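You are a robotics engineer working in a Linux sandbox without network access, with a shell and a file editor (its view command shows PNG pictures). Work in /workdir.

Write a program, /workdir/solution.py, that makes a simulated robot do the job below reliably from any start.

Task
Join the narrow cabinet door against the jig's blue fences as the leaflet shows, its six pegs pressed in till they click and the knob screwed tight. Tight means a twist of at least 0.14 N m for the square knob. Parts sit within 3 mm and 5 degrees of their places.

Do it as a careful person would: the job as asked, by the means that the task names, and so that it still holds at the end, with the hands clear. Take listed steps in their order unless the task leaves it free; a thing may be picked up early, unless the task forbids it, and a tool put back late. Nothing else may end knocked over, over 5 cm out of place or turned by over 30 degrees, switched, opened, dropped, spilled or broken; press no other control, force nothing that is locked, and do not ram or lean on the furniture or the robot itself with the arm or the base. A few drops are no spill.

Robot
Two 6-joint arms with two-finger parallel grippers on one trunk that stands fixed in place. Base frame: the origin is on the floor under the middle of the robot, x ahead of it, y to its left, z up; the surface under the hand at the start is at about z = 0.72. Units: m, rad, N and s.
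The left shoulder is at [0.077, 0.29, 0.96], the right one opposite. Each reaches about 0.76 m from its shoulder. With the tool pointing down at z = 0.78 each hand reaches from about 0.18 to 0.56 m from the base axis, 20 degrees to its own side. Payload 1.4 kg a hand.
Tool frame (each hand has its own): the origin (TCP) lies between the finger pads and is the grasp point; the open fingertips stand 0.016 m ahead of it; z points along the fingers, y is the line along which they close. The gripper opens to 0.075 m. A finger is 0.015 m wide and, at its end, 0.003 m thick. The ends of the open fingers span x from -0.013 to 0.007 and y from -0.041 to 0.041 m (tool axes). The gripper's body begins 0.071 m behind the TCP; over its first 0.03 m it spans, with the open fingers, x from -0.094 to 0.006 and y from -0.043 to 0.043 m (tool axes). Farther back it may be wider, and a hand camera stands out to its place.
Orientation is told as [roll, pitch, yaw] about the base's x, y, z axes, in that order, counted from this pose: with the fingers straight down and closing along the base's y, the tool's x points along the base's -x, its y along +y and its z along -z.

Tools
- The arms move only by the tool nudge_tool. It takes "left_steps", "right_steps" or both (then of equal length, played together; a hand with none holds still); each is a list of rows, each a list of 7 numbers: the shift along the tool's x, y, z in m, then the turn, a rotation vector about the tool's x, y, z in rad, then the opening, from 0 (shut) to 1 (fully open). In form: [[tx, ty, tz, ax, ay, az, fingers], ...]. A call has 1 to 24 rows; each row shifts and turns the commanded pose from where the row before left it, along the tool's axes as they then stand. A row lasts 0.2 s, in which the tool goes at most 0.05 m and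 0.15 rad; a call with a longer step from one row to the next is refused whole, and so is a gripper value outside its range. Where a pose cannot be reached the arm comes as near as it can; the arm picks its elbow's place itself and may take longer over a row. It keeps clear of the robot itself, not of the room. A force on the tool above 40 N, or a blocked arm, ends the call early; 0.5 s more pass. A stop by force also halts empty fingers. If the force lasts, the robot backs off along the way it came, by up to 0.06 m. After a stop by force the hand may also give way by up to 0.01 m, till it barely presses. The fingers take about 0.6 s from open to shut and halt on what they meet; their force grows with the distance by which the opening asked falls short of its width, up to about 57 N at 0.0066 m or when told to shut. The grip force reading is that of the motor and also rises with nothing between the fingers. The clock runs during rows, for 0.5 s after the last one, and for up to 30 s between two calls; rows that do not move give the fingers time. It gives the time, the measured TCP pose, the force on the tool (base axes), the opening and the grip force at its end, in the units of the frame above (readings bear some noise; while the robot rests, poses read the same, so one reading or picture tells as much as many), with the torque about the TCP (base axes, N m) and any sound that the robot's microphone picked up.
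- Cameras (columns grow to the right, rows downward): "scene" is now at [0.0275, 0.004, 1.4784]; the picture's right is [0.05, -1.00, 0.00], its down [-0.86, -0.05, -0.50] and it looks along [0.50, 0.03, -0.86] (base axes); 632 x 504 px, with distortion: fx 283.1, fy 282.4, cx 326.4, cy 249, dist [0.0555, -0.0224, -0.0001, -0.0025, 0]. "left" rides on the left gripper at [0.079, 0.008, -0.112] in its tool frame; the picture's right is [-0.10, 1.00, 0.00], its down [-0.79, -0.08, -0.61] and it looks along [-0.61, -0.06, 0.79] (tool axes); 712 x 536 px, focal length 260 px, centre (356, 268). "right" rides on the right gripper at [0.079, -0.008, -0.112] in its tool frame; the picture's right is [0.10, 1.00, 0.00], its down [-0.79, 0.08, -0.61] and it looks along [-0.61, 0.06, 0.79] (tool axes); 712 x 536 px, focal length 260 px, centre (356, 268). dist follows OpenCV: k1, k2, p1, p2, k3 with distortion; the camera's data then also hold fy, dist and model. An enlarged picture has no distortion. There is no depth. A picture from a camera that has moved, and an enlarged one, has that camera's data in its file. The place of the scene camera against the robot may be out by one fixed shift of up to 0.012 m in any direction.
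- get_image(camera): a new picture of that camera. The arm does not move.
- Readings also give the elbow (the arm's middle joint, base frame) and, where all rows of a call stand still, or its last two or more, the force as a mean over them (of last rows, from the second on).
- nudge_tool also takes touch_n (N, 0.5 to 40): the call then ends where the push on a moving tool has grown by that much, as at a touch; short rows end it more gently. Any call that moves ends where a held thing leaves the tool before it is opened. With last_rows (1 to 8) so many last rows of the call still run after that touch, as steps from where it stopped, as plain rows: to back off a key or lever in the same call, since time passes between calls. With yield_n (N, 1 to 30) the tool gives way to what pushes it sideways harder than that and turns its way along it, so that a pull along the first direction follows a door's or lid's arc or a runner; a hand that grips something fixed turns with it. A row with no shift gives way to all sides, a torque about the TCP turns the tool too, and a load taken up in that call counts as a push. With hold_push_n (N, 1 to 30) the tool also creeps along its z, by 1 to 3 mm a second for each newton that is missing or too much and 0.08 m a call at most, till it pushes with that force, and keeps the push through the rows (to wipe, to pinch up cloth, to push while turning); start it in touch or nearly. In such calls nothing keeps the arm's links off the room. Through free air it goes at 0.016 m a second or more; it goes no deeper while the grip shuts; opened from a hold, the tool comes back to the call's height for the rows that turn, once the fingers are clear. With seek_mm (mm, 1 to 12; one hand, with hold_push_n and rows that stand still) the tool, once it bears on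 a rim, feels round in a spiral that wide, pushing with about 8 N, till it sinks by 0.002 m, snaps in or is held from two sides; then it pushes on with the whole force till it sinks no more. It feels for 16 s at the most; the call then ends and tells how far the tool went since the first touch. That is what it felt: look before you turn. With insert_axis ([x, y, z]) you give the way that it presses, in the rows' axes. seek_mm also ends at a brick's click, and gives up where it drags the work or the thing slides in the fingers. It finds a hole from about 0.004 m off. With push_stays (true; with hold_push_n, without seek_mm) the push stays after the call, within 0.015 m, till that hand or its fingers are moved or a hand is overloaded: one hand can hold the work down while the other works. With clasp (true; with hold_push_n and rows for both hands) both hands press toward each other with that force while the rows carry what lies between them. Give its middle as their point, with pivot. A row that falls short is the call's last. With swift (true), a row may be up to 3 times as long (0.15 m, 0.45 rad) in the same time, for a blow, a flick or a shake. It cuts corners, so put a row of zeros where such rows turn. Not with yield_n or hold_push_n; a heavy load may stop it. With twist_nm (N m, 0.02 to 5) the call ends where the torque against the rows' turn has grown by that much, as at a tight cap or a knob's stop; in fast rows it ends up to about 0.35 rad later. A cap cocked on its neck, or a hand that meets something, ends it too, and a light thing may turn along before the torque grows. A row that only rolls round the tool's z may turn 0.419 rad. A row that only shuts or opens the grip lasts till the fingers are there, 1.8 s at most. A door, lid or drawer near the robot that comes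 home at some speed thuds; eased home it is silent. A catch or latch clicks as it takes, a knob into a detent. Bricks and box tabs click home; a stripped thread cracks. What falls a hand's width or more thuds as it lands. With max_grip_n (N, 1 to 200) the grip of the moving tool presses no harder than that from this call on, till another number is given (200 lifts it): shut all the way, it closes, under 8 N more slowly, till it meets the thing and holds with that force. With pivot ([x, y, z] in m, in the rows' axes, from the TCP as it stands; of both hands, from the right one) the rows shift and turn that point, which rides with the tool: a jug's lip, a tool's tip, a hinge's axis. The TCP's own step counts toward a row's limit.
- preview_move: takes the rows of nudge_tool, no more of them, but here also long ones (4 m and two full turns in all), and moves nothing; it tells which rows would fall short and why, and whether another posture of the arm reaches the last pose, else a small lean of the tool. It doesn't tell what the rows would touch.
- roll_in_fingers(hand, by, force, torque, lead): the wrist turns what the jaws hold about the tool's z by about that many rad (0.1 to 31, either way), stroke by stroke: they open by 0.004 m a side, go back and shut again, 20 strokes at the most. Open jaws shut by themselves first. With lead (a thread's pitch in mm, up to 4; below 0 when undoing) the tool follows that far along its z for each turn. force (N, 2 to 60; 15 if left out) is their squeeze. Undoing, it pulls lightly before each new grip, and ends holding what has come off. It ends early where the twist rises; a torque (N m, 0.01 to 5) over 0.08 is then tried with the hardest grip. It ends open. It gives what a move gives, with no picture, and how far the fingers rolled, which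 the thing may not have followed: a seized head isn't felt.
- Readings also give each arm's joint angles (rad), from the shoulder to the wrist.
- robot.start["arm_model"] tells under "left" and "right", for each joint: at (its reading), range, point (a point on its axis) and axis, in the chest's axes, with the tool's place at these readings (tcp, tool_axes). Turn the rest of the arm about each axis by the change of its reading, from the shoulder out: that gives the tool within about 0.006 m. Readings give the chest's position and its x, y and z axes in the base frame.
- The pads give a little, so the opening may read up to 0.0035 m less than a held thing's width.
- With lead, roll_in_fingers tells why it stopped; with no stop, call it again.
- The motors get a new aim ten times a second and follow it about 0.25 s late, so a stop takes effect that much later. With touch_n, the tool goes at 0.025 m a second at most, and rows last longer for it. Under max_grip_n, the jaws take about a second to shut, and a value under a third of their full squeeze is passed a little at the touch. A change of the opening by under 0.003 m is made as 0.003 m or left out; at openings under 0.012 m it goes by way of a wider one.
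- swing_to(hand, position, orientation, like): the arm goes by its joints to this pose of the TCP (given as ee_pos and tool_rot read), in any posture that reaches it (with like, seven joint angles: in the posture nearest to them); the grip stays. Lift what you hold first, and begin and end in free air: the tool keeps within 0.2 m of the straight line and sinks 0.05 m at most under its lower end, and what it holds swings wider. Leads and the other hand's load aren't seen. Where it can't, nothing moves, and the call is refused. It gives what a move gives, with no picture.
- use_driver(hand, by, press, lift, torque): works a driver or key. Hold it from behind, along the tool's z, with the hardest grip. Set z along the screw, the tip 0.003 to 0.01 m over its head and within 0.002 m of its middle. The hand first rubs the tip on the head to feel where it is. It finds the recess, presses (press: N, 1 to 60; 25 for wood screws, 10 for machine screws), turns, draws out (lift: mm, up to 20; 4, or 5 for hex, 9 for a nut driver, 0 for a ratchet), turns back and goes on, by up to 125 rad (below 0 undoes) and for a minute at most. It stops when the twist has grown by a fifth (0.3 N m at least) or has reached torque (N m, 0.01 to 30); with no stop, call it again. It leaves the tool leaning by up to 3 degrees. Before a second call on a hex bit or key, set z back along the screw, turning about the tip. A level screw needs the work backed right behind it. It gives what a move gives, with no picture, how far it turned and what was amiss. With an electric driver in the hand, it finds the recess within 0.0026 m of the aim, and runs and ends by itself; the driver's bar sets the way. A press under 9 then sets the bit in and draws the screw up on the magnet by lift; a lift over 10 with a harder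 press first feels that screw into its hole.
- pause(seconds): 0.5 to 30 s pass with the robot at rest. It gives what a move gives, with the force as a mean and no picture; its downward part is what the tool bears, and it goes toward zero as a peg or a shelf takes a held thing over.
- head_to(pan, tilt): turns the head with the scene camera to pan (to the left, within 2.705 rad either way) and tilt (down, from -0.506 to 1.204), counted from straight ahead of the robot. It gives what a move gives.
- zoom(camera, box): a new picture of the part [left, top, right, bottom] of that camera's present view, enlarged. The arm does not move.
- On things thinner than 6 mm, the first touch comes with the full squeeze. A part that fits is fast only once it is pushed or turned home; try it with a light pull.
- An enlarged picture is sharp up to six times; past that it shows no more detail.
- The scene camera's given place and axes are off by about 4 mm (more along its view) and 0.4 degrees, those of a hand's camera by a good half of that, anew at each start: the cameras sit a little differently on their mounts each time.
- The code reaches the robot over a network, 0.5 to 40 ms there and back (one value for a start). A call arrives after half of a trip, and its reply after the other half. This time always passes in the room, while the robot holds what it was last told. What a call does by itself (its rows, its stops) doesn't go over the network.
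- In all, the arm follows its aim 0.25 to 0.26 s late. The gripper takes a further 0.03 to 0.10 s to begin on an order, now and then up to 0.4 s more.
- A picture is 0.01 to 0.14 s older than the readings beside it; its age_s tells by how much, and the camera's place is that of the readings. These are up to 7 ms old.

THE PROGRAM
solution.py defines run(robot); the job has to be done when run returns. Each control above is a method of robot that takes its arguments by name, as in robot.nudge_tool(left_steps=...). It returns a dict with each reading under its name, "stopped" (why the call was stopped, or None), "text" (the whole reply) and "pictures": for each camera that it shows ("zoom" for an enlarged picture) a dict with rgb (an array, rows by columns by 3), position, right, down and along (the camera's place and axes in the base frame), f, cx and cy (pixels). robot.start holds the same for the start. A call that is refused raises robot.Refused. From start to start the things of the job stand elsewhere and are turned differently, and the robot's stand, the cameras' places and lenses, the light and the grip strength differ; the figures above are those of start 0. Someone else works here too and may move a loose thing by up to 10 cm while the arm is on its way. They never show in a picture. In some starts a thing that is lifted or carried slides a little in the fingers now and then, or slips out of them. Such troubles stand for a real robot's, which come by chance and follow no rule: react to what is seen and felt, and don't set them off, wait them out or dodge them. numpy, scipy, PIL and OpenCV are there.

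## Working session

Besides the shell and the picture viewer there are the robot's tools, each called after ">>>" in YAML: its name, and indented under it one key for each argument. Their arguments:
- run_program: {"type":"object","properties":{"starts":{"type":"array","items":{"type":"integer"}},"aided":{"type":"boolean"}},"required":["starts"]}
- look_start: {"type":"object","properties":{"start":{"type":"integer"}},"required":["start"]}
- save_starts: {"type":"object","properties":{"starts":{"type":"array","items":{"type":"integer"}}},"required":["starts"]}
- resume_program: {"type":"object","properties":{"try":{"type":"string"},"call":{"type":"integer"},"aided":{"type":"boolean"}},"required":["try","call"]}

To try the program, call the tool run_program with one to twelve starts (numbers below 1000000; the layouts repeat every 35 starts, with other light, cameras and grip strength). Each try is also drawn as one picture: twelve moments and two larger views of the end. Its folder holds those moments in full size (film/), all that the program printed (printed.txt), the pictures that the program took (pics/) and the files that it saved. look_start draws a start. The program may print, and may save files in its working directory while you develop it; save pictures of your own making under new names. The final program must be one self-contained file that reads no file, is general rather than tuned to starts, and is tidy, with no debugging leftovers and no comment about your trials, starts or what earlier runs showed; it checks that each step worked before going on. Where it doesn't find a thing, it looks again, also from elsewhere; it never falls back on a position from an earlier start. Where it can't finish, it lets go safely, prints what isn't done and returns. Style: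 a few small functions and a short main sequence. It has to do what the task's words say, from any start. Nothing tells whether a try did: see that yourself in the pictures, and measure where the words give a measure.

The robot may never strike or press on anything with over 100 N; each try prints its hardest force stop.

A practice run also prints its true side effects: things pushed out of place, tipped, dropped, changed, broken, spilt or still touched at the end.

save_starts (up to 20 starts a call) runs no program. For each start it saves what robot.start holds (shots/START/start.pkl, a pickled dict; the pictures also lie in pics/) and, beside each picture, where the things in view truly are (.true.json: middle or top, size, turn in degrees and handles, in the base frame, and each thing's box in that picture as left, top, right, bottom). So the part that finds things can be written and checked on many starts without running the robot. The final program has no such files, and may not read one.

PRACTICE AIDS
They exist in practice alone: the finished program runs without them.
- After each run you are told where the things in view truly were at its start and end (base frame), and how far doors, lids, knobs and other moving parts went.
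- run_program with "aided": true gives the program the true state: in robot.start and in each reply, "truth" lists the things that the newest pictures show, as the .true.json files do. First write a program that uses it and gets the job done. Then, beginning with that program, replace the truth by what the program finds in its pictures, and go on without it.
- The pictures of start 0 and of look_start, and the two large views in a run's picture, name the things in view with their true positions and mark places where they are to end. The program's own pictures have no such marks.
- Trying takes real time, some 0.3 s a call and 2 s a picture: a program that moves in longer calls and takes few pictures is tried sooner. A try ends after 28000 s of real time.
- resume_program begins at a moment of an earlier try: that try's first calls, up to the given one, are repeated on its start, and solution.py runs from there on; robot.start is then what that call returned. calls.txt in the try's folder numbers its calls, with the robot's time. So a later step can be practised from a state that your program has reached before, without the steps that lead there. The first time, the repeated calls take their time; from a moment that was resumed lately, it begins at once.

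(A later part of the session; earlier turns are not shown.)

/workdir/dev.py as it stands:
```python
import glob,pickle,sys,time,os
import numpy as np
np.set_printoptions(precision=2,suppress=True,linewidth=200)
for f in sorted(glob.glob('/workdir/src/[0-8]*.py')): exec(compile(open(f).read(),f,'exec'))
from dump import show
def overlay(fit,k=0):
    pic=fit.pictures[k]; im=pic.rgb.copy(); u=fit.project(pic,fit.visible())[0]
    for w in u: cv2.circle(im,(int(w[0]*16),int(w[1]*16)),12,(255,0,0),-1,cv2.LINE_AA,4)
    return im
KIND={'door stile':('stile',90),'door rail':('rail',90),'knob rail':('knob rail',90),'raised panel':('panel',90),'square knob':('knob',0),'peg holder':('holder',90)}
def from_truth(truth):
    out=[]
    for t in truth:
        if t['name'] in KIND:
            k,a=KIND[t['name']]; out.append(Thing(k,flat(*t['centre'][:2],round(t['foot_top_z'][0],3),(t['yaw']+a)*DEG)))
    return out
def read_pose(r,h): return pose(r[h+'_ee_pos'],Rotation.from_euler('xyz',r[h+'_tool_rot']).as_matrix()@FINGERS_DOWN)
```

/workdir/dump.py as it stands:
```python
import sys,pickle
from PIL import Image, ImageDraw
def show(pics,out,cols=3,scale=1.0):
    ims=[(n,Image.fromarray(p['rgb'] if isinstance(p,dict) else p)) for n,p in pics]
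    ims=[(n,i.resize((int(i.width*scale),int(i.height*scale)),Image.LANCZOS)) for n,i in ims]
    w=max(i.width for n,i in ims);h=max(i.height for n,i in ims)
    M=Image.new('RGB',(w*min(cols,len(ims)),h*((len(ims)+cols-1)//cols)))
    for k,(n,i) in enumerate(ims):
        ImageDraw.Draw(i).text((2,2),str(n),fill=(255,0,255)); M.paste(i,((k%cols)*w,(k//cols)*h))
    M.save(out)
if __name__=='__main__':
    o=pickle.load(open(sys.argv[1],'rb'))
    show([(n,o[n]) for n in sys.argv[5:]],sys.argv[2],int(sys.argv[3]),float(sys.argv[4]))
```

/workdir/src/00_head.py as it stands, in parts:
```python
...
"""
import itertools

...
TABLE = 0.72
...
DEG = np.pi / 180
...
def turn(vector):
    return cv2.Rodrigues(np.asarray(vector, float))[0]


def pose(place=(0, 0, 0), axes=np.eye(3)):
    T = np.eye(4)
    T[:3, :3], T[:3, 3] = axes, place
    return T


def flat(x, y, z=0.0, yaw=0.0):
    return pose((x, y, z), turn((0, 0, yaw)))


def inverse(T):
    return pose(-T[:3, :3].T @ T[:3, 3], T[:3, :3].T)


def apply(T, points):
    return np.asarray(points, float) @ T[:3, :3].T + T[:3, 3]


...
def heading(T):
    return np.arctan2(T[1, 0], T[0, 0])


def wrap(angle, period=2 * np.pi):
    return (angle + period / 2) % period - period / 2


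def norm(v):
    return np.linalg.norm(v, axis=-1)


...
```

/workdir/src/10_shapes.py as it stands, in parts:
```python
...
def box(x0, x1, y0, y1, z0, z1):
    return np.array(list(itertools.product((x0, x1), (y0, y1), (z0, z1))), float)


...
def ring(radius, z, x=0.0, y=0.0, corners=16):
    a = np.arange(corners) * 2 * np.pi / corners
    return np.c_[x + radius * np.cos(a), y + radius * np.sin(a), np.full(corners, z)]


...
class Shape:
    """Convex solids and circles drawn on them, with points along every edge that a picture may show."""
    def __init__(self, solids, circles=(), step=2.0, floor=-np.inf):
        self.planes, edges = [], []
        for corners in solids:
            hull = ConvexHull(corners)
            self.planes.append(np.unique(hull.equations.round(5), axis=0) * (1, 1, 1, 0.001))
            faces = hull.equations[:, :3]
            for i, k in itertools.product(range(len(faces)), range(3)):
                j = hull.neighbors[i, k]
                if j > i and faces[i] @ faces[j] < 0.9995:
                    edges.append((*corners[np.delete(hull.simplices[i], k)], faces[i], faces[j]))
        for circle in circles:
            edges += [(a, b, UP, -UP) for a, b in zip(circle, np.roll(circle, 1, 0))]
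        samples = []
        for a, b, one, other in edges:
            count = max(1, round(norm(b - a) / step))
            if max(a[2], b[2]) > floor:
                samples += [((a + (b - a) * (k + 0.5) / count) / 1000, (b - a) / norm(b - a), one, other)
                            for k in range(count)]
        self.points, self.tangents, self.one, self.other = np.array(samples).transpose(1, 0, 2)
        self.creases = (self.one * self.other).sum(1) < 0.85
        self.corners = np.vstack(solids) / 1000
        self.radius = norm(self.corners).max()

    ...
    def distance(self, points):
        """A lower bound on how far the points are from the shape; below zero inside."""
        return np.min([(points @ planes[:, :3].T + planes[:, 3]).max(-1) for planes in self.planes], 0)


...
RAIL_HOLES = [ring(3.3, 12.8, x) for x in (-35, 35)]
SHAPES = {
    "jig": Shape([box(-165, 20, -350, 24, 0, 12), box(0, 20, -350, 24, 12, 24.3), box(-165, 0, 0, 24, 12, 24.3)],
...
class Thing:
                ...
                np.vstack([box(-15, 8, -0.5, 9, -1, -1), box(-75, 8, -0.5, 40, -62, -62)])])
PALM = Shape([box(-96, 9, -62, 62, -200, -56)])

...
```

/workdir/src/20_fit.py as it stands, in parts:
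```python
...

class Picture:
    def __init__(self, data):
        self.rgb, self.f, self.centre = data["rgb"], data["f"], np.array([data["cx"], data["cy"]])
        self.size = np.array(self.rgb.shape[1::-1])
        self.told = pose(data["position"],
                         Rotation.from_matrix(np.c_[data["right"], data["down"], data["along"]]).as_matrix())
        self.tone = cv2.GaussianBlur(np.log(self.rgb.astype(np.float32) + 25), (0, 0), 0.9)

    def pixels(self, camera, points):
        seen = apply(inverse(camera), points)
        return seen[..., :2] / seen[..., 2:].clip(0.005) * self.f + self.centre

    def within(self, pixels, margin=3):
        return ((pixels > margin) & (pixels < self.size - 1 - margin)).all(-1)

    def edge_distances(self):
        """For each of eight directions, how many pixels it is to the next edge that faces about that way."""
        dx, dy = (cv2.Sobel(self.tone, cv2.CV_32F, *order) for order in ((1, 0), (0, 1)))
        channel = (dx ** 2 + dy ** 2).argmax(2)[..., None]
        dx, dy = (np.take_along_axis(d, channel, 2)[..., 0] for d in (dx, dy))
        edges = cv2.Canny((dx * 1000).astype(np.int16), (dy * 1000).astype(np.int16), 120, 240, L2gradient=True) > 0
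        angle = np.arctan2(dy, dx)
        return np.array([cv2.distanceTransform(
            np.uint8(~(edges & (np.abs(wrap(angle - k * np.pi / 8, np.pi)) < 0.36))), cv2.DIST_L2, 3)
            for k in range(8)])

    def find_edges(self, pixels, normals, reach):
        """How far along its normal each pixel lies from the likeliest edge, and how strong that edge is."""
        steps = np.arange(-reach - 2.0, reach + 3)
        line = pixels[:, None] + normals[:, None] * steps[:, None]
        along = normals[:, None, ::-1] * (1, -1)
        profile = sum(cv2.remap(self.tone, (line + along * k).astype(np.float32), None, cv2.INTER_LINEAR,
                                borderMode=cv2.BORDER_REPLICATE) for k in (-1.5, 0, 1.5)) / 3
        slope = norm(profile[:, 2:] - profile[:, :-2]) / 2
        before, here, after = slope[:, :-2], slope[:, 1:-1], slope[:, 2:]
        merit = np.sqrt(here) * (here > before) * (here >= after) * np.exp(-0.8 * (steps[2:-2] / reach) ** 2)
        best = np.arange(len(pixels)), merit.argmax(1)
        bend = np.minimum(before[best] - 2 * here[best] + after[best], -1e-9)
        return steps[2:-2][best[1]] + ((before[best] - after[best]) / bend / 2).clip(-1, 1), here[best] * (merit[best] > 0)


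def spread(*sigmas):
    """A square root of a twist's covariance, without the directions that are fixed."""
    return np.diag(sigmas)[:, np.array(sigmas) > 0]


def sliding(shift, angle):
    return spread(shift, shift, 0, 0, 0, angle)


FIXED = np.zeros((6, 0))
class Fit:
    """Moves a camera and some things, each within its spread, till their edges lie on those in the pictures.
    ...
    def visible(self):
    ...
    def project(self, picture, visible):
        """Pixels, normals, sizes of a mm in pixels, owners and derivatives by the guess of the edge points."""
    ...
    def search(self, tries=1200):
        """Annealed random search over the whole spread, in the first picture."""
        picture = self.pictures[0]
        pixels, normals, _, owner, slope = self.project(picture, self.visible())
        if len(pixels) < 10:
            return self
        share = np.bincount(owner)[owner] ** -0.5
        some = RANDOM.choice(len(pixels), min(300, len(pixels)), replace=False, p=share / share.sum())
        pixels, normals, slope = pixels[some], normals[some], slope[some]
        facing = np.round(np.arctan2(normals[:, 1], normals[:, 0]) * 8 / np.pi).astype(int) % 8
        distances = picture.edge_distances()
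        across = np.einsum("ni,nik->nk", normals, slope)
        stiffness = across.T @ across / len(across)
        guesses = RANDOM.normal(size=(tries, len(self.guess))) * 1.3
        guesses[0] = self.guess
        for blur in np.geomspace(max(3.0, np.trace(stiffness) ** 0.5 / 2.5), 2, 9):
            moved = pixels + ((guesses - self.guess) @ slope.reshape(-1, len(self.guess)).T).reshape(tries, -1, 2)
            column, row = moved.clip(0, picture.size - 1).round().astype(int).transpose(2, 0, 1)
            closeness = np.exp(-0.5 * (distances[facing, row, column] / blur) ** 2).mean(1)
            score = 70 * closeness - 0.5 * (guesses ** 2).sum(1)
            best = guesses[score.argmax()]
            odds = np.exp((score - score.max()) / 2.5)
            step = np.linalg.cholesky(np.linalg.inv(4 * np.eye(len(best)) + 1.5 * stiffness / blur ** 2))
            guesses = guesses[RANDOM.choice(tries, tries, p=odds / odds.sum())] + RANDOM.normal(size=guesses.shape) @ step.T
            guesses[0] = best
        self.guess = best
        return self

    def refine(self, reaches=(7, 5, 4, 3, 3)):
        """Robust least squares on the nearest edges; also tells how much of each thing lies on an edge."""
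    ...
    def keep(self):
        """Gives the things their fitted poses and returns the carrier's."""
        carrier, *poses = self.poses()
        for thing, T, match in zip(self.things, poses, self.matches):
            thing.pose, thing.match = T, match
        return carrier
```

View /workdir/tmp/a.png

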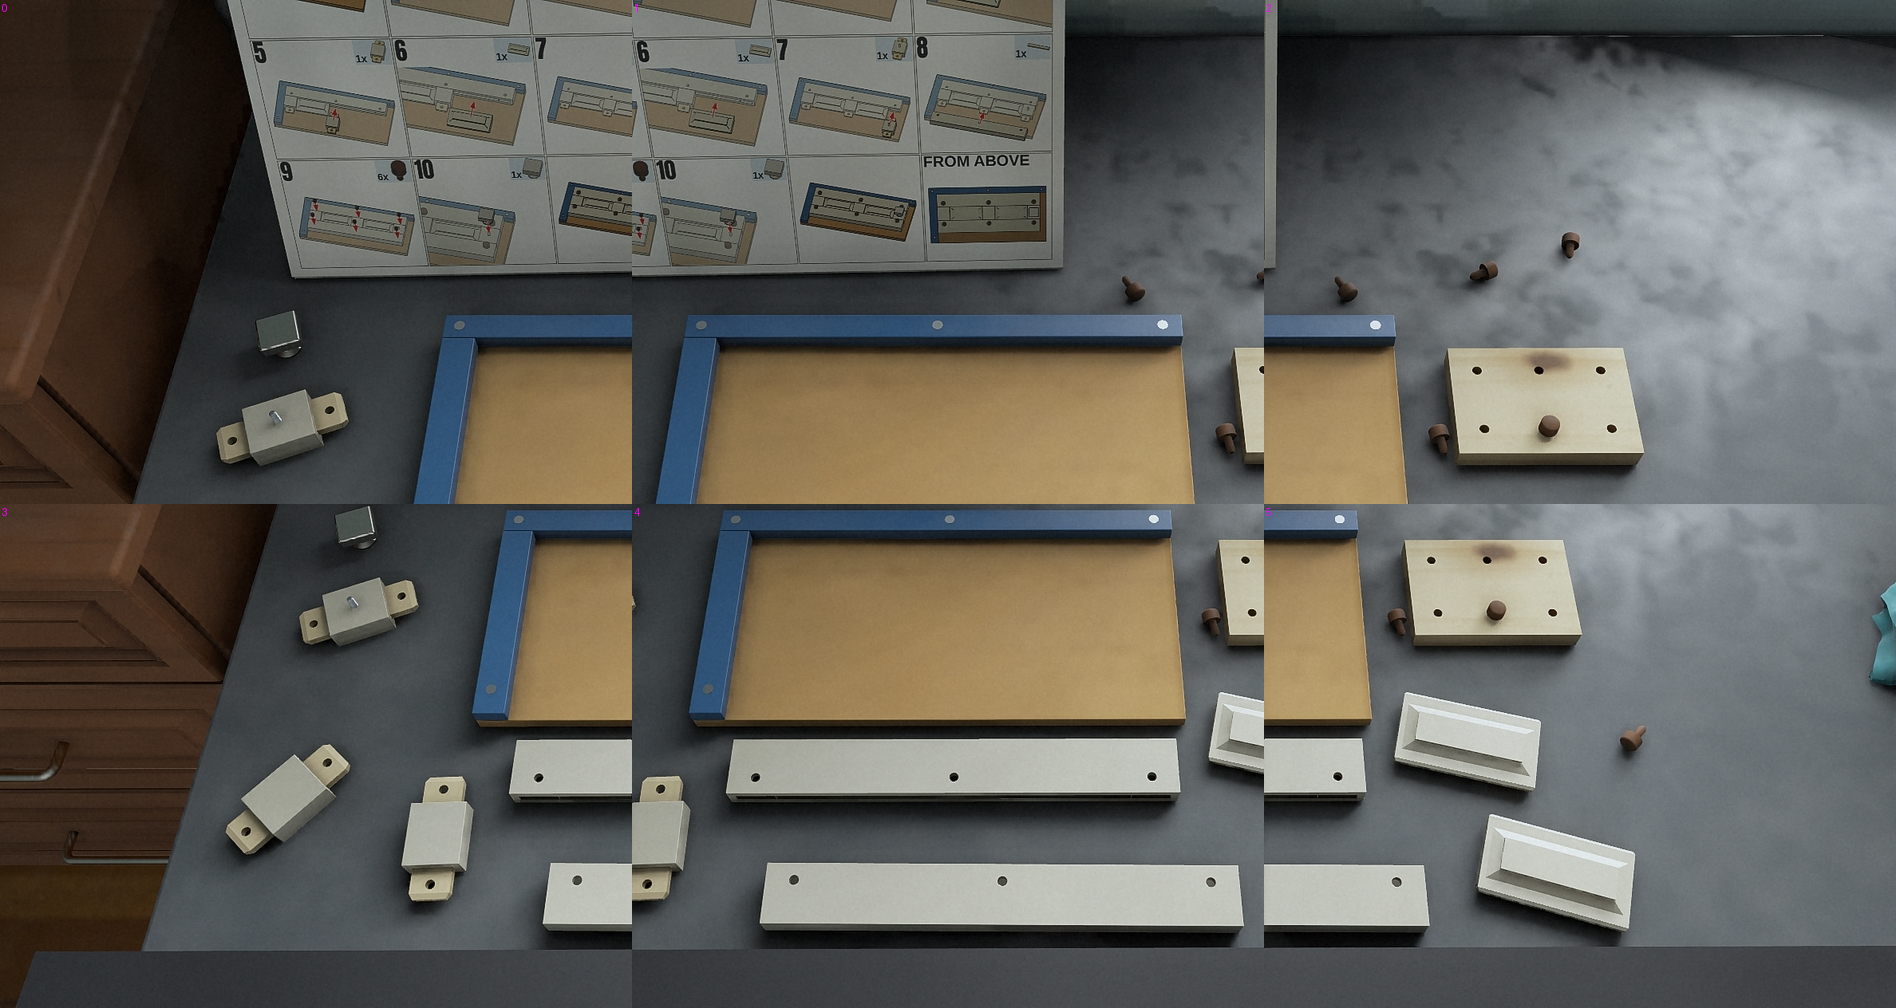

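```bash
cd /workdir; cat > src/30_find.py <<'EOF'

# ---------------------------------------------------------------- finding things with the head camera

REGION = box(0.17, 0.83, -0.6, 0.6, TABLE, TABLE + 0.03)
CELL = 0.0025


def mosaic(tiles):
    """Enlarged pictures from one place, joined into one picture."""
    f = np.mean([tile["f"] for tile in tiles])
    corners = [((0, 0), tile["rgb"].shape[1::-1]) - np.array([tile["cx"], tile["cy"]]) for tile in tiles]
    corners = np.vstack([c * f / tile["f"] for c, tile in zip(corners, tiles)])
    centre, size = -corners.min(0), tuple(int(n) for n in np.ptp(corners, axis=0))
    total, weight = 0, 1e-6
    for tile in tiles:
        scale = f / tile["f"]
        warp = np.c_[scale * np.eye(2), centre - scale * np.array([tile["cx"], tile["cy"]])]
        inner = np.pad(np.ones(np.array(tile["rgb"].shape[:2]) - 6, np.uint8), 3)
        share = cv2.warpAffine(cv2.distanceTransform(inner, cv2.DIST_L1, 3).clip(0, 12), warp, size)[..., None]
        total = total + share * cv2.warpAffine(tile["rgb"], warp, size, flags=cv2.INTER_CUBIC)
        weight = weight + share
    return Picture({**tiles[0], "rgb": np.uint8(total / weight), "f": f, "cx": centre[0], "cy": centre[1]})


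class Overview:
    """The head camera's picture of the table, and the search for things in it."""

    def __init__(self, picture, camera):
        self.picture, self.camera, self.maps = picture, camera, {}
        self.xs, self.ys = (np.arange(REGION[0, k] - 0.03, REGION[-1, k], CELL / 2) for k in (0, 1))

    def edge_map(self, height):
        """Seen from straight above at this height: how near each cell is to an edge, for eight directions."""
        if height not in self.maps:
            points = np.stack(np.broadcast_arrays(self.xs, self.ys[:, None], TABLE + height), -1)
            pixels = self.picture.pixels(self.camera, points).astype(np.float32)
            distances = edge_distances(cv2.remap(self.picture.tone, pixels, None, cv2.INTER_LINEAR))[:, ::2, ::2]
            self.maps[height] = np.pad(np.uint16(100 * np.exp(-distances ** 2 / 10)), ((0, 0), (160, 160), (160, 160)))
        return self.maps[height]

    def candidates(self, kind, count):
        """The poses on the table in which the edges of the shape's upper faces lie best on edges."""
        shape = SHAPES[kind]
        upper = np.flatnonzero((np.maximum(shape.one[:, 2], shape.other[:, 2]) > 0.99) & (shape.points[:, 2] < 0.03))
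        upper = upper[np.linspace(0, len(upper) - 1, 70).astype(int)]
        heights = np.where(shape.points[upper, 2] < 0.016, 0.0125, np.where(shape.points[upper, 2] < 0.022, 0.019, 0.0245))
        rows, columns = len(self.ys[::2]), len(self.xs[::2])
        best, best_yaw = np.zeros((rows, columns), np.uint16), np.zeros((rows, columns))
        limit = {"jig": 0.2, "knob": np.pi / 4}.get(kind, np.pi / 2)
        for yaw in np.arange(-limit, limit, 0.0035 / shape.radius):
            offsets = np.round(apply(flat(0, 0, 0, yaw), shape.points[upper])[:, :2] / CELL).astype(int) + 160
            facing = facing_of(apply(flat(0, 0, 0, yaw + np.pi / 2), shape.tangents[upper]))
            score = sum(self.edge_map(height)[k, j:j + rows, i:i + columns]
                        for (i, j), k, height in zip(offsets, facing, heights))
            best_yaw[score > best] = yaw
            best = np.maximum(best, score)
        for _ in range(count):
            j, i = np.unravel_index(best.argmax(), best.shape)
            cv2.circle(best, (int(i), int(j)), 9, 0, -1)
            yield flat(self.xs[2 * i], self.ys[2 * j], TABLE, best_yaw[j, i])

    def fitted(self, kind, T, cover=(), slack=0.0015):
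        thing = Thing(kind, T)
        Fit([self.picture], self.camera, np.eye(4), FIXED, [(thing, sliding(slack, slack / thing.shape.radius))],
            cover).refine((4, 3, 3, 2)).keep()
        return thing

    def colours(self, points):
        return cv2.remap(self.picture.tone, self.picture.pixels(self.camera, points).astype(np.float32)[None], None,
                         cv2.INTER_LINEAR)[0]

    def find_jig(self):
        """Finds the jig and, by its known size, the true height and tilt of the camera."""
        fits = [Fit([self.picture], self.camera, np.eye(4), spread(0, 0, 0.008, 0.006, 0.006, 0),
                    [(Thing("jig", T), sliding(0.008, 0.015))]).search().refine() for T in self.candidates("jig", 4)]
        fit = max(fits, key=lambda fit: fit.matches[0])
        self.camera, self.maps = fit.keep(), {}
        return fit.things[0]

    def find_parts(self, wanted, known):
        """The best matches, as many of each kind as wanted, that overlap neither each other nor known things."""
        options = []
        for kind in set(wanted):
            for T in self.candidates("rail" if kind == "knob rail" else kind, wanted.count(kind) + 6):
                turns = (0, np.pi) if kind == "stile" else (0,)
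                options += [self.fitted(kind, T @ flat(0, 0, 0, yaw)) for yaw in turns]
        found = []
        for thing in sorted(options, key=lambda t: -t.match * t.shape.radius ** 0.15):
            if thing.kind.endswith("rail") and (thing.kind == "knob rail") != self.has_stud(thing):
                continue
            if (thing.match > 0.5 and [t.kind for t in found].count(thing.kind) < wanted.count(thing.kind)
                    and not any(overlap(thing, other) for other in found + known)):
                found.append(thing)
        return found

    def has_stud(self, rail):
        line = apply(rail.pose, np.vstack([ring(radius, z) for radius in (0.5, 1.5, 3) for z in (19, 23, 27)]) / 1000)
        return np.ptp(self.colours(line), axis=0).max() > 0.3


def overlap(one, other):
    low = [apply(inverse(b.pose) @ a.pose, a.shape.points * 0.9 + a.shape.points.mean(0) * 0.1) * (1, 1, 0) + (0, 0, 0.01)
           for a, b in ((one, other), (other, one))]
    return min(other.shape.distance(low[0]).min(), one.shape.distance(low[1]).min()) < -0.001
EOF
python - <<'EOF'
import re
s=open('/workdir/src/20_fit.py').read()
a=s.index('    def edge_distances(self):'); b=s.index('    def find_edges')
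s=s[:a]+s[b:]
s=s.replace('class Picture:','''def facing_of(normals):
    return np.round(np.arctan2(normals[:, 1], normals[:, 0]) * 8 / np.pi).astype(int) % 8


def edge_distances(tone):
    """For each of eight directions, how many pixels it is to the next edge that faces about that way."""
    dx, dy = (cv2.Sobel(tone, cv2.CV_32F, *order) for order in ((1, 0), (0, 1)))
    channel = (dx ** 2 + dy ** 2).argmax(2)[..., None]
    dx, dy = (np.take_along_axis(d, channel, 2)[..., 0] for d in (dx, dy))
    edges = cv2.Canny((dx * 1000).astype(np.int16), (dy * 1000).astype(np.int16), 120, 240, L2gradient=True) > 0
    angle = np.arctan2(dy, dx)
    return np.array([cv2.distanceTransform(
        np.uint8(~(edges & (np.abs(wrap(angle - k * np.pi / 8, np.pi)) < 0.36))), cv2.DIST_L2, 3) for k in range(8)])


class Picture:''')
s=s.replace('''        facing = np.round(np.arctan2(normals[:, 1], normals[:, 0]) * 8 / np.pi).astype(int) % 8
        distances = picture.edge_distances()
''','''        facing, distances = facing_of(normals), picture.distances
''')
s=s.replace('''    def pixels(self, camera, points):''','''    @functools.cached_property
    def distances(self):
        return edge_distances(self.tone)

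    def pixels(self, camera, points):''')
open('/workdir/src/20_fit.py','w').write(s)
s=open('/workdir/src/00_head.py').read().replace('import itertools','import functools\nimport itertools');open('/workdir/src/00_head.py','w').write(s)
EOF
cat > t_find.py <<'EOF'
from dev import *
W=['stile']*2+['rail']*2+['knob rail']+['panel']*2+['holder','knob']
for st in map(int,sys.argv[1:]):
    o=pickle.load(open(f'runs/004_start{st}/out.pkl','rb'))
    t0=time.time(); pic=mosaic([r['pictures']['zoom'] for r in o[1:]]); ov=Overview(pic,pic.told)
    jig=ov.find_jig(); t1=time.time()
    parts=ov.find_parts(W,[jig])
    tr=from_truth(o[0]['truth']); s=''
    for t in tr:
        c=[p for p in parts if p.kind==t.kind and norm(p.place-t.place)<0.03]
        per={'stile':2*np.pi,'knob':np.pi/2}.get(t.kind,np.pi)
        s+=f' | {t.kind} '+(f'{c[0].match:.2f} {(c[0].place-t.place)[0]*1000:.0f},{(c[0].place-t.place)[1]*1000:.0f},{wrap(heading(c[0].pose)-heading(t.pose),per)/DEG:.0f}' if c else 'MISS')
    print(st,f'{t1-t0:.1f} {time.time()-t1:.1f}s jig {jig.match:.2f} {heading(jig.pose)/DEG:.1f}',len(parts),s)
EOF
python t_find.py 0 1 2 3 4 5 6 7 8 9 10 11
```

```text
0 1.1 1.2s jig 0.94 -0.3 6  | stile 0.99 3,-3,-0 | stile 1.00 4,-2,-0 | rail 0.96 5,-3,-0 | rail 0.96 4,-3,-0 | knob rail 0.89 4,-4,-0 | panel MISS | panel MISS | knob MISS
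1 1.0 1.2s jig 0.98 0.2 8  | stile 0.93 1,1,0 | stile 1.00 1,1,0 | rail 0.90 -0,0,-0 | rail 0.87 0,0,0 | knob rail 0.92 -1,0,0 | panel 0.67 1,4,-0 | panel 0.81 2,1,1 | knob MISS
2 1.0 1.2s jig 0.95 -0.0 6  | stile 0.99 -8,5,0 | stile MISS | rail 0.93 -7,4,0 | rail 0.94 -7,4,-0 | knob rail MISS | panel 0.78 -8,5,-0 | panel MISS | knob MISS
3 1.0 1.3s jig 0.98 0.2 8  | stile 0.82 -2,3,0 | stile 1.00 -2,3,1 | rail 0.97 -3,2,-0 | rail 0.92 -3,2,0 | knob rail 0.88 -4,3,-0 | panel 0.74 -1,4,-0 | panel 0.77 -2,3,1 | knob MISS
4 1.0 1.3s jig 0.86 -0.2 8  | stile 0.99 -6,1,-1 | stile 1.00 -5,2,-1 | rail 0.95 -4,1,-0 | rail 0.91 -5,1,-0 | knob rail 0.90 -5,-0,-0 | panel MISS | panel 0.64 -8,2,0 | knob MISS
5 1.0 1.2s jig 0.97 -0.1 7  | stile 0.69 -5,-4,0 | stile 1.00 -5,-3,-1 | rail MISS | rail 0.81 -5,-4,-0 | knob rail 0.85 -7,-6,-0 | panel 0.72 -6,-3,-0 | panel MISS | knob MISS
6 1.0 1.2s jig 0.96 -0.1 5  | stile 0.99 -4,4,0 | stile 1.00 -4,5,0 | rail MISS | rail MISS | knob rail MISS | panel MISS | panel 0.70 -5,5,-0 | knob MISS
7 1.0 1.2s jig 0.97 0.1 9  | stile 0.98 -12,1,-0 | stile 0.99 -12,1,-0 | rail 0.98 -14,-1,-0 | rail 0.93 -12,0,1 | knob rail 0.87 -13,-0,-0 | panel 0.73 -12,-0,-0 | panel 0.76 -12,1,0 | knob MISS
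8 1.0 1.2s jig 0.92 -0.2 8  | stile 0.96 2,-2,-0 | stile 0.98 1,-3,0 | rail 0.86 2,-2,-0 | rail 0.92 2,-4,0 | knob rail MISS | panel 0.82 1,-1,-0 | panel 0.70 0,-2,-0 | knob MISS
9 1.0 1.3s jig 0.96 0.2 7  | stile 0.99 -2,0,-0 | stile 0.99 -2,-0,0 | rail 0.95 -3,-1,-0 | rail 0.91 -4,-1,-0 | knob rail 0.91 -6,-1,1 | panel MISS | panel MISS | knob MISS
10 1.0 1.2s jig 0.99 -0.2 7  | stile 0.89 -7,3,-0 | stile 1.00 -7,3,-1 | rail 0.97 -7,2,-0 | rail 0.98 -7,2,-0 | knob rail MISS | panel 0.80 -8,3,-0 | panel 0.73 -9,3,0 | knob MISS
11 1.0 1.2s jig 0.96 -0.7 7  | stile 0.86 1,-0,-1 | stile 0.62 23,0,179 | rail MISS | rail MISS | knob rail 0.84 4,-2,-1 | panel 0.76 -5,1,-0 | panel 0.86 -5,-1,-1 | knob MISS
```

```bash
cd /workdir; cat >> dev.py <<'EOF'
def draw(pic,cam,things,im=None,col=(255,0,0)):
    im=pic.rgb.copy() if im is None else im
    for t in things:
        f=Fit([pic],cam,np.eye(4),FIXED,[(t,FIXED)]); u=f.project(pic,f.visible())[0]
        for w in u: cv2.circle(im,(int(w[0]*16),int(w[1]*16)),10,col,-1,cv2.LINE_AA,4)
        c=pic.pixels(cam,t.place); cv2.putText(im,f'{t.kind} {t.match:.2f}',(int(c[0]),int(c[1])),0,0.45,(255,255,0),1)
    return im
EOF
cat > t2.py <<'EOF'
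from dev import *
W=['stile']*2+['rail']*2+['knob rail']+['panel']*2+['holder','knob']
ims=[]
for st in map(int,sys.argv[1:]):
    o=pickle.load(open(f'runs/004_start{st}/out.pkl','rb'))
    pic=mosaic([r['pictures']['zoom'] for r in o[1:]]); ov=Overview(pic,pic.told)
    jig=ov.find_jig(); parts=ov.find_parts(W,[jig]); ims.append((st,draw(pic,ov.camera,parts+[jig])))
show(ims,'tmp/a.png',1,1)
EOF
python t2.py 6 11
```

```text
(no output)
```

View /workdir/tmp/a.png

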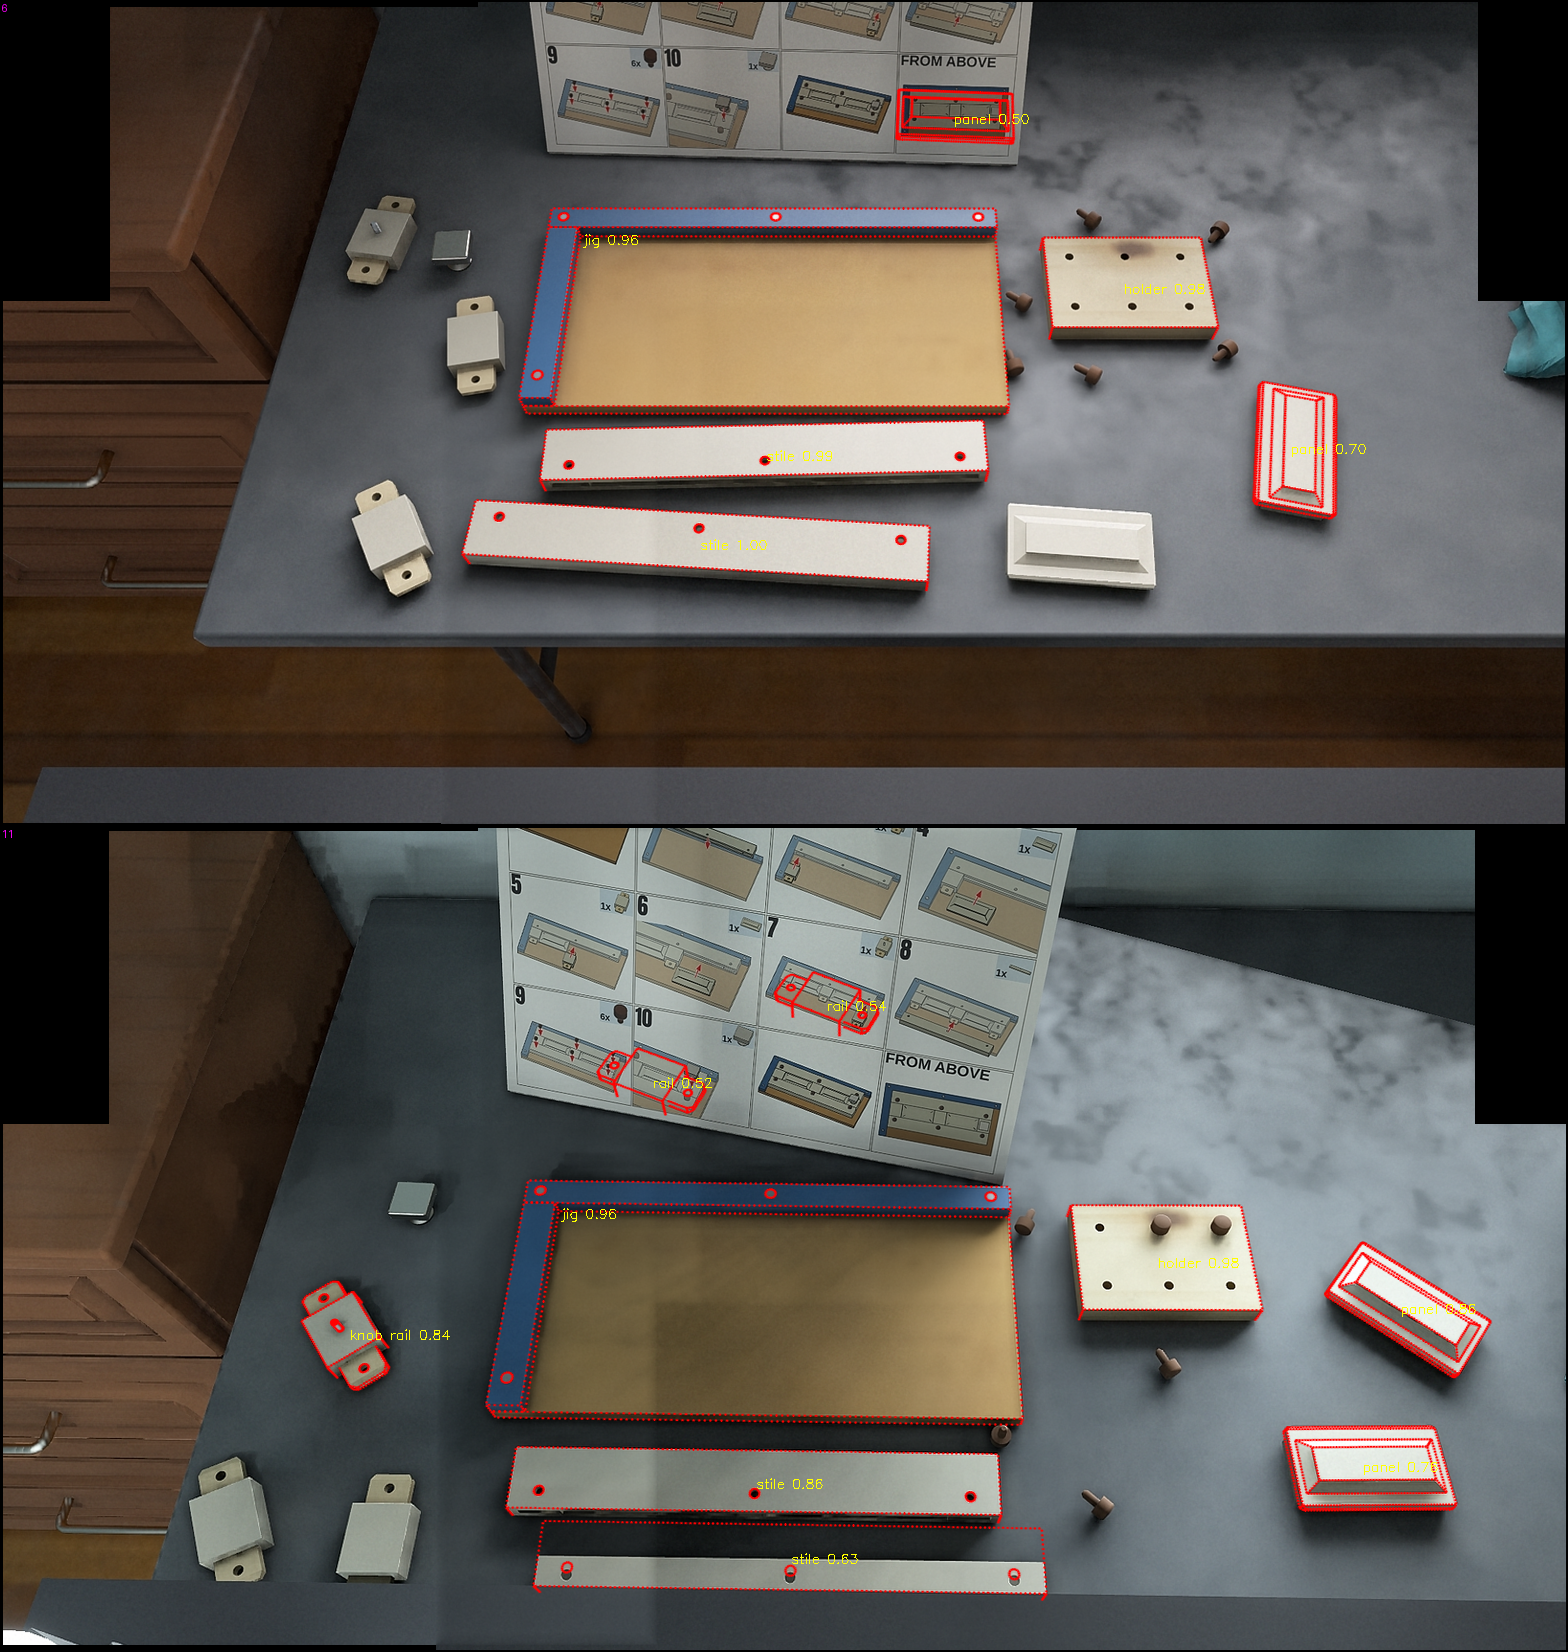

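```bash
cd /workdir; cat > t2.py <<'EOF'
from dev import *
ims=[]
def hit(pic,cam,u,z):
    d=cam[:3,:3]@np.r_[(np.array(u)-pic.centre)/pic.f,1]; return cam[:3,3]+d*(z-cam[2,3])/d[2]
for st,(a,b) in ((6,((548,152),(1018,163))),(11,((507,1090-826),(1004,1184-826)))):
    o=pickle.load(open(f'runs/004_start{st}/out.pkl','rb'))
    pic=mosaic([r['pictures']['zoom'] for r in o[1:]]); ov=Overview(pic,pic.told); jig=ov.find_jig()
    A,B=hit(pic,ov.camera,a,TABLE),hit(pic,ov.camera,b,TABLE); print(A,B,norm(A-B),'jig',jig.place,'in jig',(A+B)/2-jig.place)
    print('plate',hit(pic,pic.told,(100,767 if st==6 else 1581-826),TABLE)*1000,hit(pic,pic.told,(1500,767 if st==6 else 1601-826),TABLE)*1000,pic.told[:3,3])
    sc=o[0]['pictures']['scene']
    y=(A-B)/norm(A-B); x=np.cross(y,UP)
    for lean in (10,15,20):
        w=np.cos(lean*DEG)*UP+np.sin(lean*DEG)*x
        G=(A+B)/2-y*np.arange(-250,250)[None,:,None]/1000+w*np.arange(330,-20,-1)[:,None,None]/1000
        S=apply(inverse(ov.camera),G).reshape(-1,3)
        u=cv2.projectPoints(S,np.zeros(3),np.zeros(3),np.array([[sc['f'],0,sc['cx']],[0,sc['fy'],sc['cy']],[0,0,1]]),np.array(sc['dist']))[0].reshape(350,500,2).astype(np.float32)
        im=cv2.remap(sc['rgb'],u,None,cv2.INTER_CUBIC); u2=pic.pixels(ov.camera,G).astype(np.float32); m=pic.within(u2,10); im[m]=cv2.remap(pic.rgb,u2,None,cv2.INTER_CUBIC)[m]
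        for k in (-200,0,200): cv2.line(im,(250+k,0),(250+k,350),(255,0,0))
        ims.append((f'{st} {lean}',im))
show(ims,'tmp/a.png',3,1)
EOF
python t2.py
```

```text
[0.73 0.27 0.72] [ 0.71 -0.15  0.72] 0.42219926000195496 jig [0.62 0.23 0.72] in jig [ 0.1  -0.17  0.  ]
plate [193.2  495.61 720.  ] [ 192.65 -426.79  720.  ] [ 0.03 -0.    1.48]
[0.6  0.29 0.72] [ 0.51 -0.13  0.72] 0.4232135368579446 jig [0.48 0.22 0.72] in jig [ 0.08 -0.14  0.  ]
plate [198.24 495.92 720.  ] [ 187.08 -428.3   720.  ] [0.03 0.   1.48]
```

View /workdir/tmp/a.png

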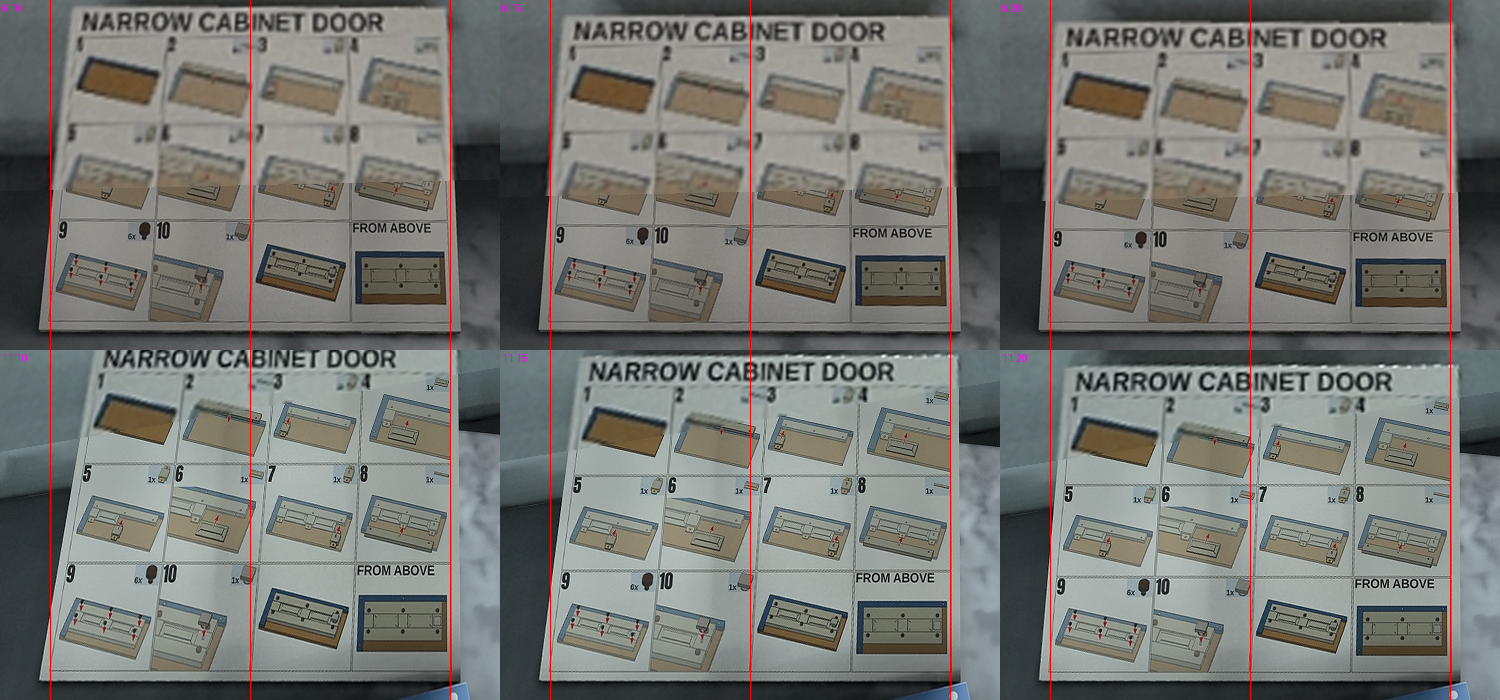

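```bash
cd /workdir; python - <<'EOF'
s=open('/workdir/src/10_shapes.py').read()
s=s.replace('''SHAPES = {''','''LEANING = pose(axes=turn((0, 27 * DEG, 0)))
LEAFLET_LINES = [apply(LEANING, [(0, y, 10), (0, y, 271)]) for y in range(-200, 201, 100)] + [
    apply(LEANING, [(0, -200, z), (0, 200, z)]) for z in (10, 97, 184)]
SHAPES = {
    "leaflet": Shape([apply(LEANING, box(0, 1, -211, 211, 0, 297))], LEAFLET_LINES, step=8),''')
s=s.replace('''PALM = Shape''','''TRUNK = Thing("trunk", np.eye(4), Shape([box(-100, 152, -500, 500, 900, 930)], step=100))
PALM = Shape''')
open('/workdir/src/10_shapes.py','w').write(s)
s=open('/workdir/src/30_find.py').read()
a=s.index('class Overview'); 
s=s[:a]+'''class Overview:
    """A picture of the table from high up, and the search for things in it."""

    def __init__(self, picture, camera, cover):
        self.picture, self.camera, self.cover, self.maps = picture, camera, list(cover), {}
        self.xs, self.ys = (np.arange(REGION[0, k] - 0.03, REGION[-1, k], CELL / 2) for k in (0, 1))

    @functools.cached_property
    def open_view(self):
        """Which pixels no cover takes up."""
        mask = np.uint8(self.picture.rgb.any(2))
        for thing in self.cover:
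            for solid in thing.shape.solids:
                corners = self.picture.pixels(self.camera, apply(thing.pose, solid))
                cv2.fillConvexPoly(mask, cv2.convexHull(np.int32(corners.clip(-9999, 9999))), 0)
        return cv2.erode(mask, np.ones((5, 5)))

    def edge_map(self, height):
        """Seen from straight above at this height: how near each cell is to an edge, for eight directions."""
        if height not in self.maps:
            points = np.stack(np.broadcast_arrays(self.xs, self.ys[:, None], TABLE + height), -1)
            pixels = self.picture.pixels(self.camera, points).astype(np.float32)
            distances = edge_distances(cv2.remap(self.picture.tone, pixels, None, cv2.INTER_LINEAR))
            near = np.where(cv2.remap(self.open_view, pixels, None, cv2.INTER_NEAREST), np.exp(-distances ** 2 / 10), 0.25)
            self.maps[height] = np.pad(np.uint16(100 * near[:, ::2, ::2]), ((0, 0), (160, 160), (160, 160)))
        return self.maps[height]

    def candidates(self, kind, count):
        """The poses on the table in which the edges of the shape's upper faces lie best on edges."""
        shape = SHAPES[kind]
        upper = np.flatnonzero((np.maximum(shape.one[:, 2], shape.other[:, 2]) > 0.99) & (shape.points[:, 2] < 0.03))
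        upper = upper[np.linspace(0, len(upper) - 1, 70).astype(int)]
        heights = np.array([0.0125, 0.019, 0.0245])[np.digitize(shape.points[upper, 2], (0.016, 0.022))]
        rows, columns = len(self.ys[::2]), len(self.xs[::2])
        best, best_yaw = np.zeros((rows, columns), np.uint16), np.zeros((rows, columns))
        limit = {"jig": 0.2, "knob": np.pi / 4}.get(kind, np.pi / 2)
        for yaw in np.arange(-limit, limit, 0.0035 / shape.radius):
            offsets = np.round(apply(flat(0, 0, 0, yaw), shape.points[upper])[:, :2] / CELL).astype(int) + 160
            facing = facing_of(apply(flat(0, 0, 0, yaw + np.pi / 2), shape.tangents[upper]))
            score = sum(self.edge_map(height)[k, j:j + rows, i:i + columns]
                        for (i, j), k, height in zip(offsets, facing, heights))
            best_yaw[score > best] = yaw
            best = np.maximum(best, score)
        for _ in range(count):
            j, i = np.unravel_index(best.argmax(), best.shape)
            cv2.circle(best, (int(i), int(j)), 7, 0, -1)
            yield flat(self.xs[2 * i], self.ys[2 * j], TABLE, best_yaw[j, i])

    def fit(self, kind, T, root, doubt=FIXED):
        return Fit([self.picture], self.camera, np.eye(4), doubt, [(Thing(kind, T), root)], self.cover)

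    def find_jig(self):
        """Finds the jig and, by its known size, the true height and tilt of the camera."""
        fits = [self.fit("jig", T, sliding(0.008, 0.015), spread(0, 0, 0.008, 0.006, 0.006, 0)).search().refine()
                for T in self.candidates("jig", 4)]
        fit = max(fits, key=lambda fit: fit.matches[0])
        self.camera, self.maps = fit.keep(), {}
        return fit.things[0]

    def find_leaflet(self, jig):
        fits = [self.fit("leaflet", jig.pose @ flat(x, y), sliding(0.025, 0.12)).search().refine()
                for x in (0.07, 0.11, 0.15) for y in (-0.21, -0.16, -0.11)]
        return max(fits, key=lambda fit: fit.matches[0]).kept()

    def find_parts(self, wanted, known):
        """The best matches, as many of each kind as wanted, that overlap neither each other nor known things."""
        options = []
        for kind in set(wanted):
            for T in self.candidates(kind, wanted.count(kind) + 8):
                options += [self.fit(kind, T @ flat(0, 0, 0, yaw), sliding(0.002, 0.002 / SHAPES[kind].radius)).refine().kept()
                            for yaw in ((0, np.pi) if kind == "stile" else (0,))]
        found = []
        for thing in sorted(options, key=lambda t: -t.match * t.shape.radius ** 0.15):
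            if thing.kind.endswith("rail") and (thing.kind == "knob rail") != self.has_stud(thing):
                continue
            if (thing.match > 0.5 and [t.kind for t in found].count(thing.kind) < wanted.count(thing.kind)
                    and not any(overlap(thing, other) for other in found + known)):
                found.append(thing)
        return found

    def has_stud(self, rail):
        spots = apply(rail.pose, np.vstack([ring(radius, z) for radius in (0.5, 1.5, 3) for z in (19, 23, 27)]) / 1000)
        pixels = self.picture.pixels(self.camera, spots).astype(np.float32)
        tones = cv2.remap(self.picture.tone, pixels[None], None, cv2.INTER_LINEAR)[0]
        return np.ptp(tones, axis=0).max() > 0.25


def overlap(one, other):
    low = [apply(inverse(b.pose) @ a.pose, a.shape.points * 0.9 + a.shape.points.mean(0) * 0.1) * (1, 1, 0) + (0, 0, 0.01)
           for a, b in ((one, other), (other, one))]
    return min(other.shape.distance(low[0]).min(), one.shape.distance(low[1]).min()) < -0.001
'''
open('/workdir/src/30_find.py','w').write(s)
s=open('/workdir/src/10_shapes.py').read()
s=s.replace("        self.corners = np.vstack(solids) / 1000\n","        self.solids = [corners / 1000 for corners in solids]\n        self.corners = np.vstack(self.solids)\n")
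open('/workdir/src/10_shapes.py','w').write(s)
s=open('/workdir/src/20_fit.py').read()
s+='''
    def kept(self):
        self.keep()
        return self.things[0]
'''
open('/workdir/src/20_fit.py','w').write(s)
EOF
cat > t_find.py <<'EOF'
from dev import *
W=['stile']*2+['rail']*2+['knob rail']+['panel']*2+['holder','knob']
for st in map(int,sys.argv[1:]):
    o=pickle.load(open(f'runs/004_start{st}/out.pkl','rb'))
    t0=time.time(); pic=mosaic([r['pictures']['zoom'] for r in o[1:]]); ov=Overview(pic,pic.told,[TRUNK])
    jig=ov.find_jig(); lf=ov.find_leaflet(jig); t1=time.time(); ov=Overview(pic,ov.camera,[TRUNK,lf])
    parts=ov.find_parts(W,[jig])
    tr=from_truth(o[0]['truth']); s=''
    for t in tr:
        c=[p for p in parts if p.kind==t.kind and norm(p.place-t.place)<0.03]
        per={'stile':2*np.pi,'knob':np.pi/2}.get(t.kind,np.pi)
        s+=f'|{t.kind} '+(f'{c[0].match:.2f} {(c[0].place-t.place)[0]*1000:.0f},{(c[0].place-t.place)[1]*1000:.0f},{wrap(heading(c[0].pose)-heading(t.pose),per)/DEG:.0f}' if c else 'MISS')
    print(st,f'{t1-t0:.1f} {time.time()-t1:.1f}s leaf {lf.match:.2f}',np.round((lf.place-jig.place)[:2]*1000),round(heading(lf.pose)/DEG),len(parts),s)
    cv2.imwrite(f'tmp/s{st}.png',draw(pic,ov.camera,parts+[jig,lf])[...,::-1])
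EOF
python t_find.py 0 1 2 3 4 5 6 7 8 9 10 11
```

```text
0 1.9 1.5s leaf 0.75 [  54. -194.] -3 6 |stile 0.99 3,-3,-0|stile 1.00 4,-2,-0|rail 0.97 5,-3,-0|rail 0.96 4,-3,-0|knob rail 0.89 4,-4,-0|panel MISS|panel MISS|knob MISS
1 1.9 1.5s leaf 0.71 [  75. -107.] -8 8 |stile 0.94 1,1,0|stile 1.00 1,1,0|rail 0.90 -0,0,0|rail 0.88 0,0,0|knob rail 0.92 -1,0,0|panel 0.68 1,4,-0|panel 0.81 2,1,1|knob MISS
2 1.8 1.5s leaf 0.79 [ 119. -190.] 1 7 |stile 0.99 -8,4,0|stile 1.00 -7,3,-0|rail 0.93 -7,3,1|rail 0.95 -7,3,-0|knob rail MISS|panel 0.77 -8,4,-0|panel MISS|knob MISS
3 1.8 1.5s leaf 0.67 [ 78. -51.] 1 8 |stile 0.83 -2,3,0|stile 1.00 -2,3,1|rail 0.97 -3,2,-0|rail 0.92 -3,2,0|knob rail 0.86 -4,3,-0|panel 0.74 -1,4,-0|panel 0.77 -2,3,1|knob MISS
4 1.8 1.5s leaf 0.72 [  58. -227.] -4 9 |stile 0.99 -5,1,-1|stile 1.00 -5,2,-1|rail 0.94 -4,1,-0|rail 0.92 -5,1,-0|knob rail 0.90 -5,-0,-0|panel 0.62 -7,2,0|panel 0.64 -8,2,0|knob 0.71 -5,-1,-2
5 1.8 1.5s leaf 0.70 [  94. -143.] 3 9 |stile 0.73 -5,-4,0|stile 0.99 -5,-3,-1|rail 0.80 -6,-4,-0|rail 0.81 -5,-4,-0|knob rail 0.84 -7,-6,-0|panel 0.71 -6,-3,-0|panel 0.60 -7,-3,-0|knob 0.75 -7,-6,-0
6 1.8 1.5s leaf 0.75 [  94. -165.] -2 4 |stile 0.99 -4,4,0|stile 1.00 -4,5,0|rail MISS|rail MISS|knob rail MISS|panel MISS|panel 0.70 -5,5,-0|knob MISS
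7 1.8 1.5s leaf 0.70 [  95. -110.] -13 9 |stile 0.98 -12,3,-0|stile 0.99 -12,3,-0|rail 0.98 -14,2,-1|rail 0.93 -12,2,0|knob rail 0.84 -13,2,-0|panel 0.74 -12,2,-0|panel 0.76 -13,3,0|knob 0.75 -13,3,-0
8 1.7 1.4s leaf 0.72 [  78. -155.] 3 9 |stile 0.95 2,-2,-0|stile 0.99 1,-3,0|rail 0.86 2,-2,-0|rail 0.92 2,-4,0|knob rail 0.82 2,-3,-0|panel 0.82 1,-2,-0|panel 0.69 0,-2,-0|knob 0.81 1,-4,-2
9 1.7 1.4s leaf 0.76 [ 118. -177.] -7 9 |stile 0.99 -2,0,-0|stile 0.99 -2,-0,0|rail 0.95 -3,-1,-0|rail 0.92 -4,-1,-0|knob rail 0.92 -6,-1,1|panel 0.65 -2,-0,0|panel 0.61 -3,-1,1|knob 0.70 -5,-1,-1
10 1.7 1.4s leaf 0.68 [  48. -177.] -3 8 |stile 0.89 -8,3,-0|stile 1.00 -7,3,-1|rail 0.97 -7,2,-0|rail 0.98 -7,2,-0|knob rail 0.79 -7,2,-0|panel 0.80 -8,3,-0|panel 0.73 -9,3,-0|knob MISS
11 1.8 1.4s leaf 0.62 [  79. -144.] -13 6 |stile 0.86 1,-0,-1|stile MISS|rail MISS|rail MISS|knob rail 0.83 4,-2,-1|panel 0.74 -5,1,-0|panel 0.85 -5,-1,-1|knob 0.74 3,-5,1
```

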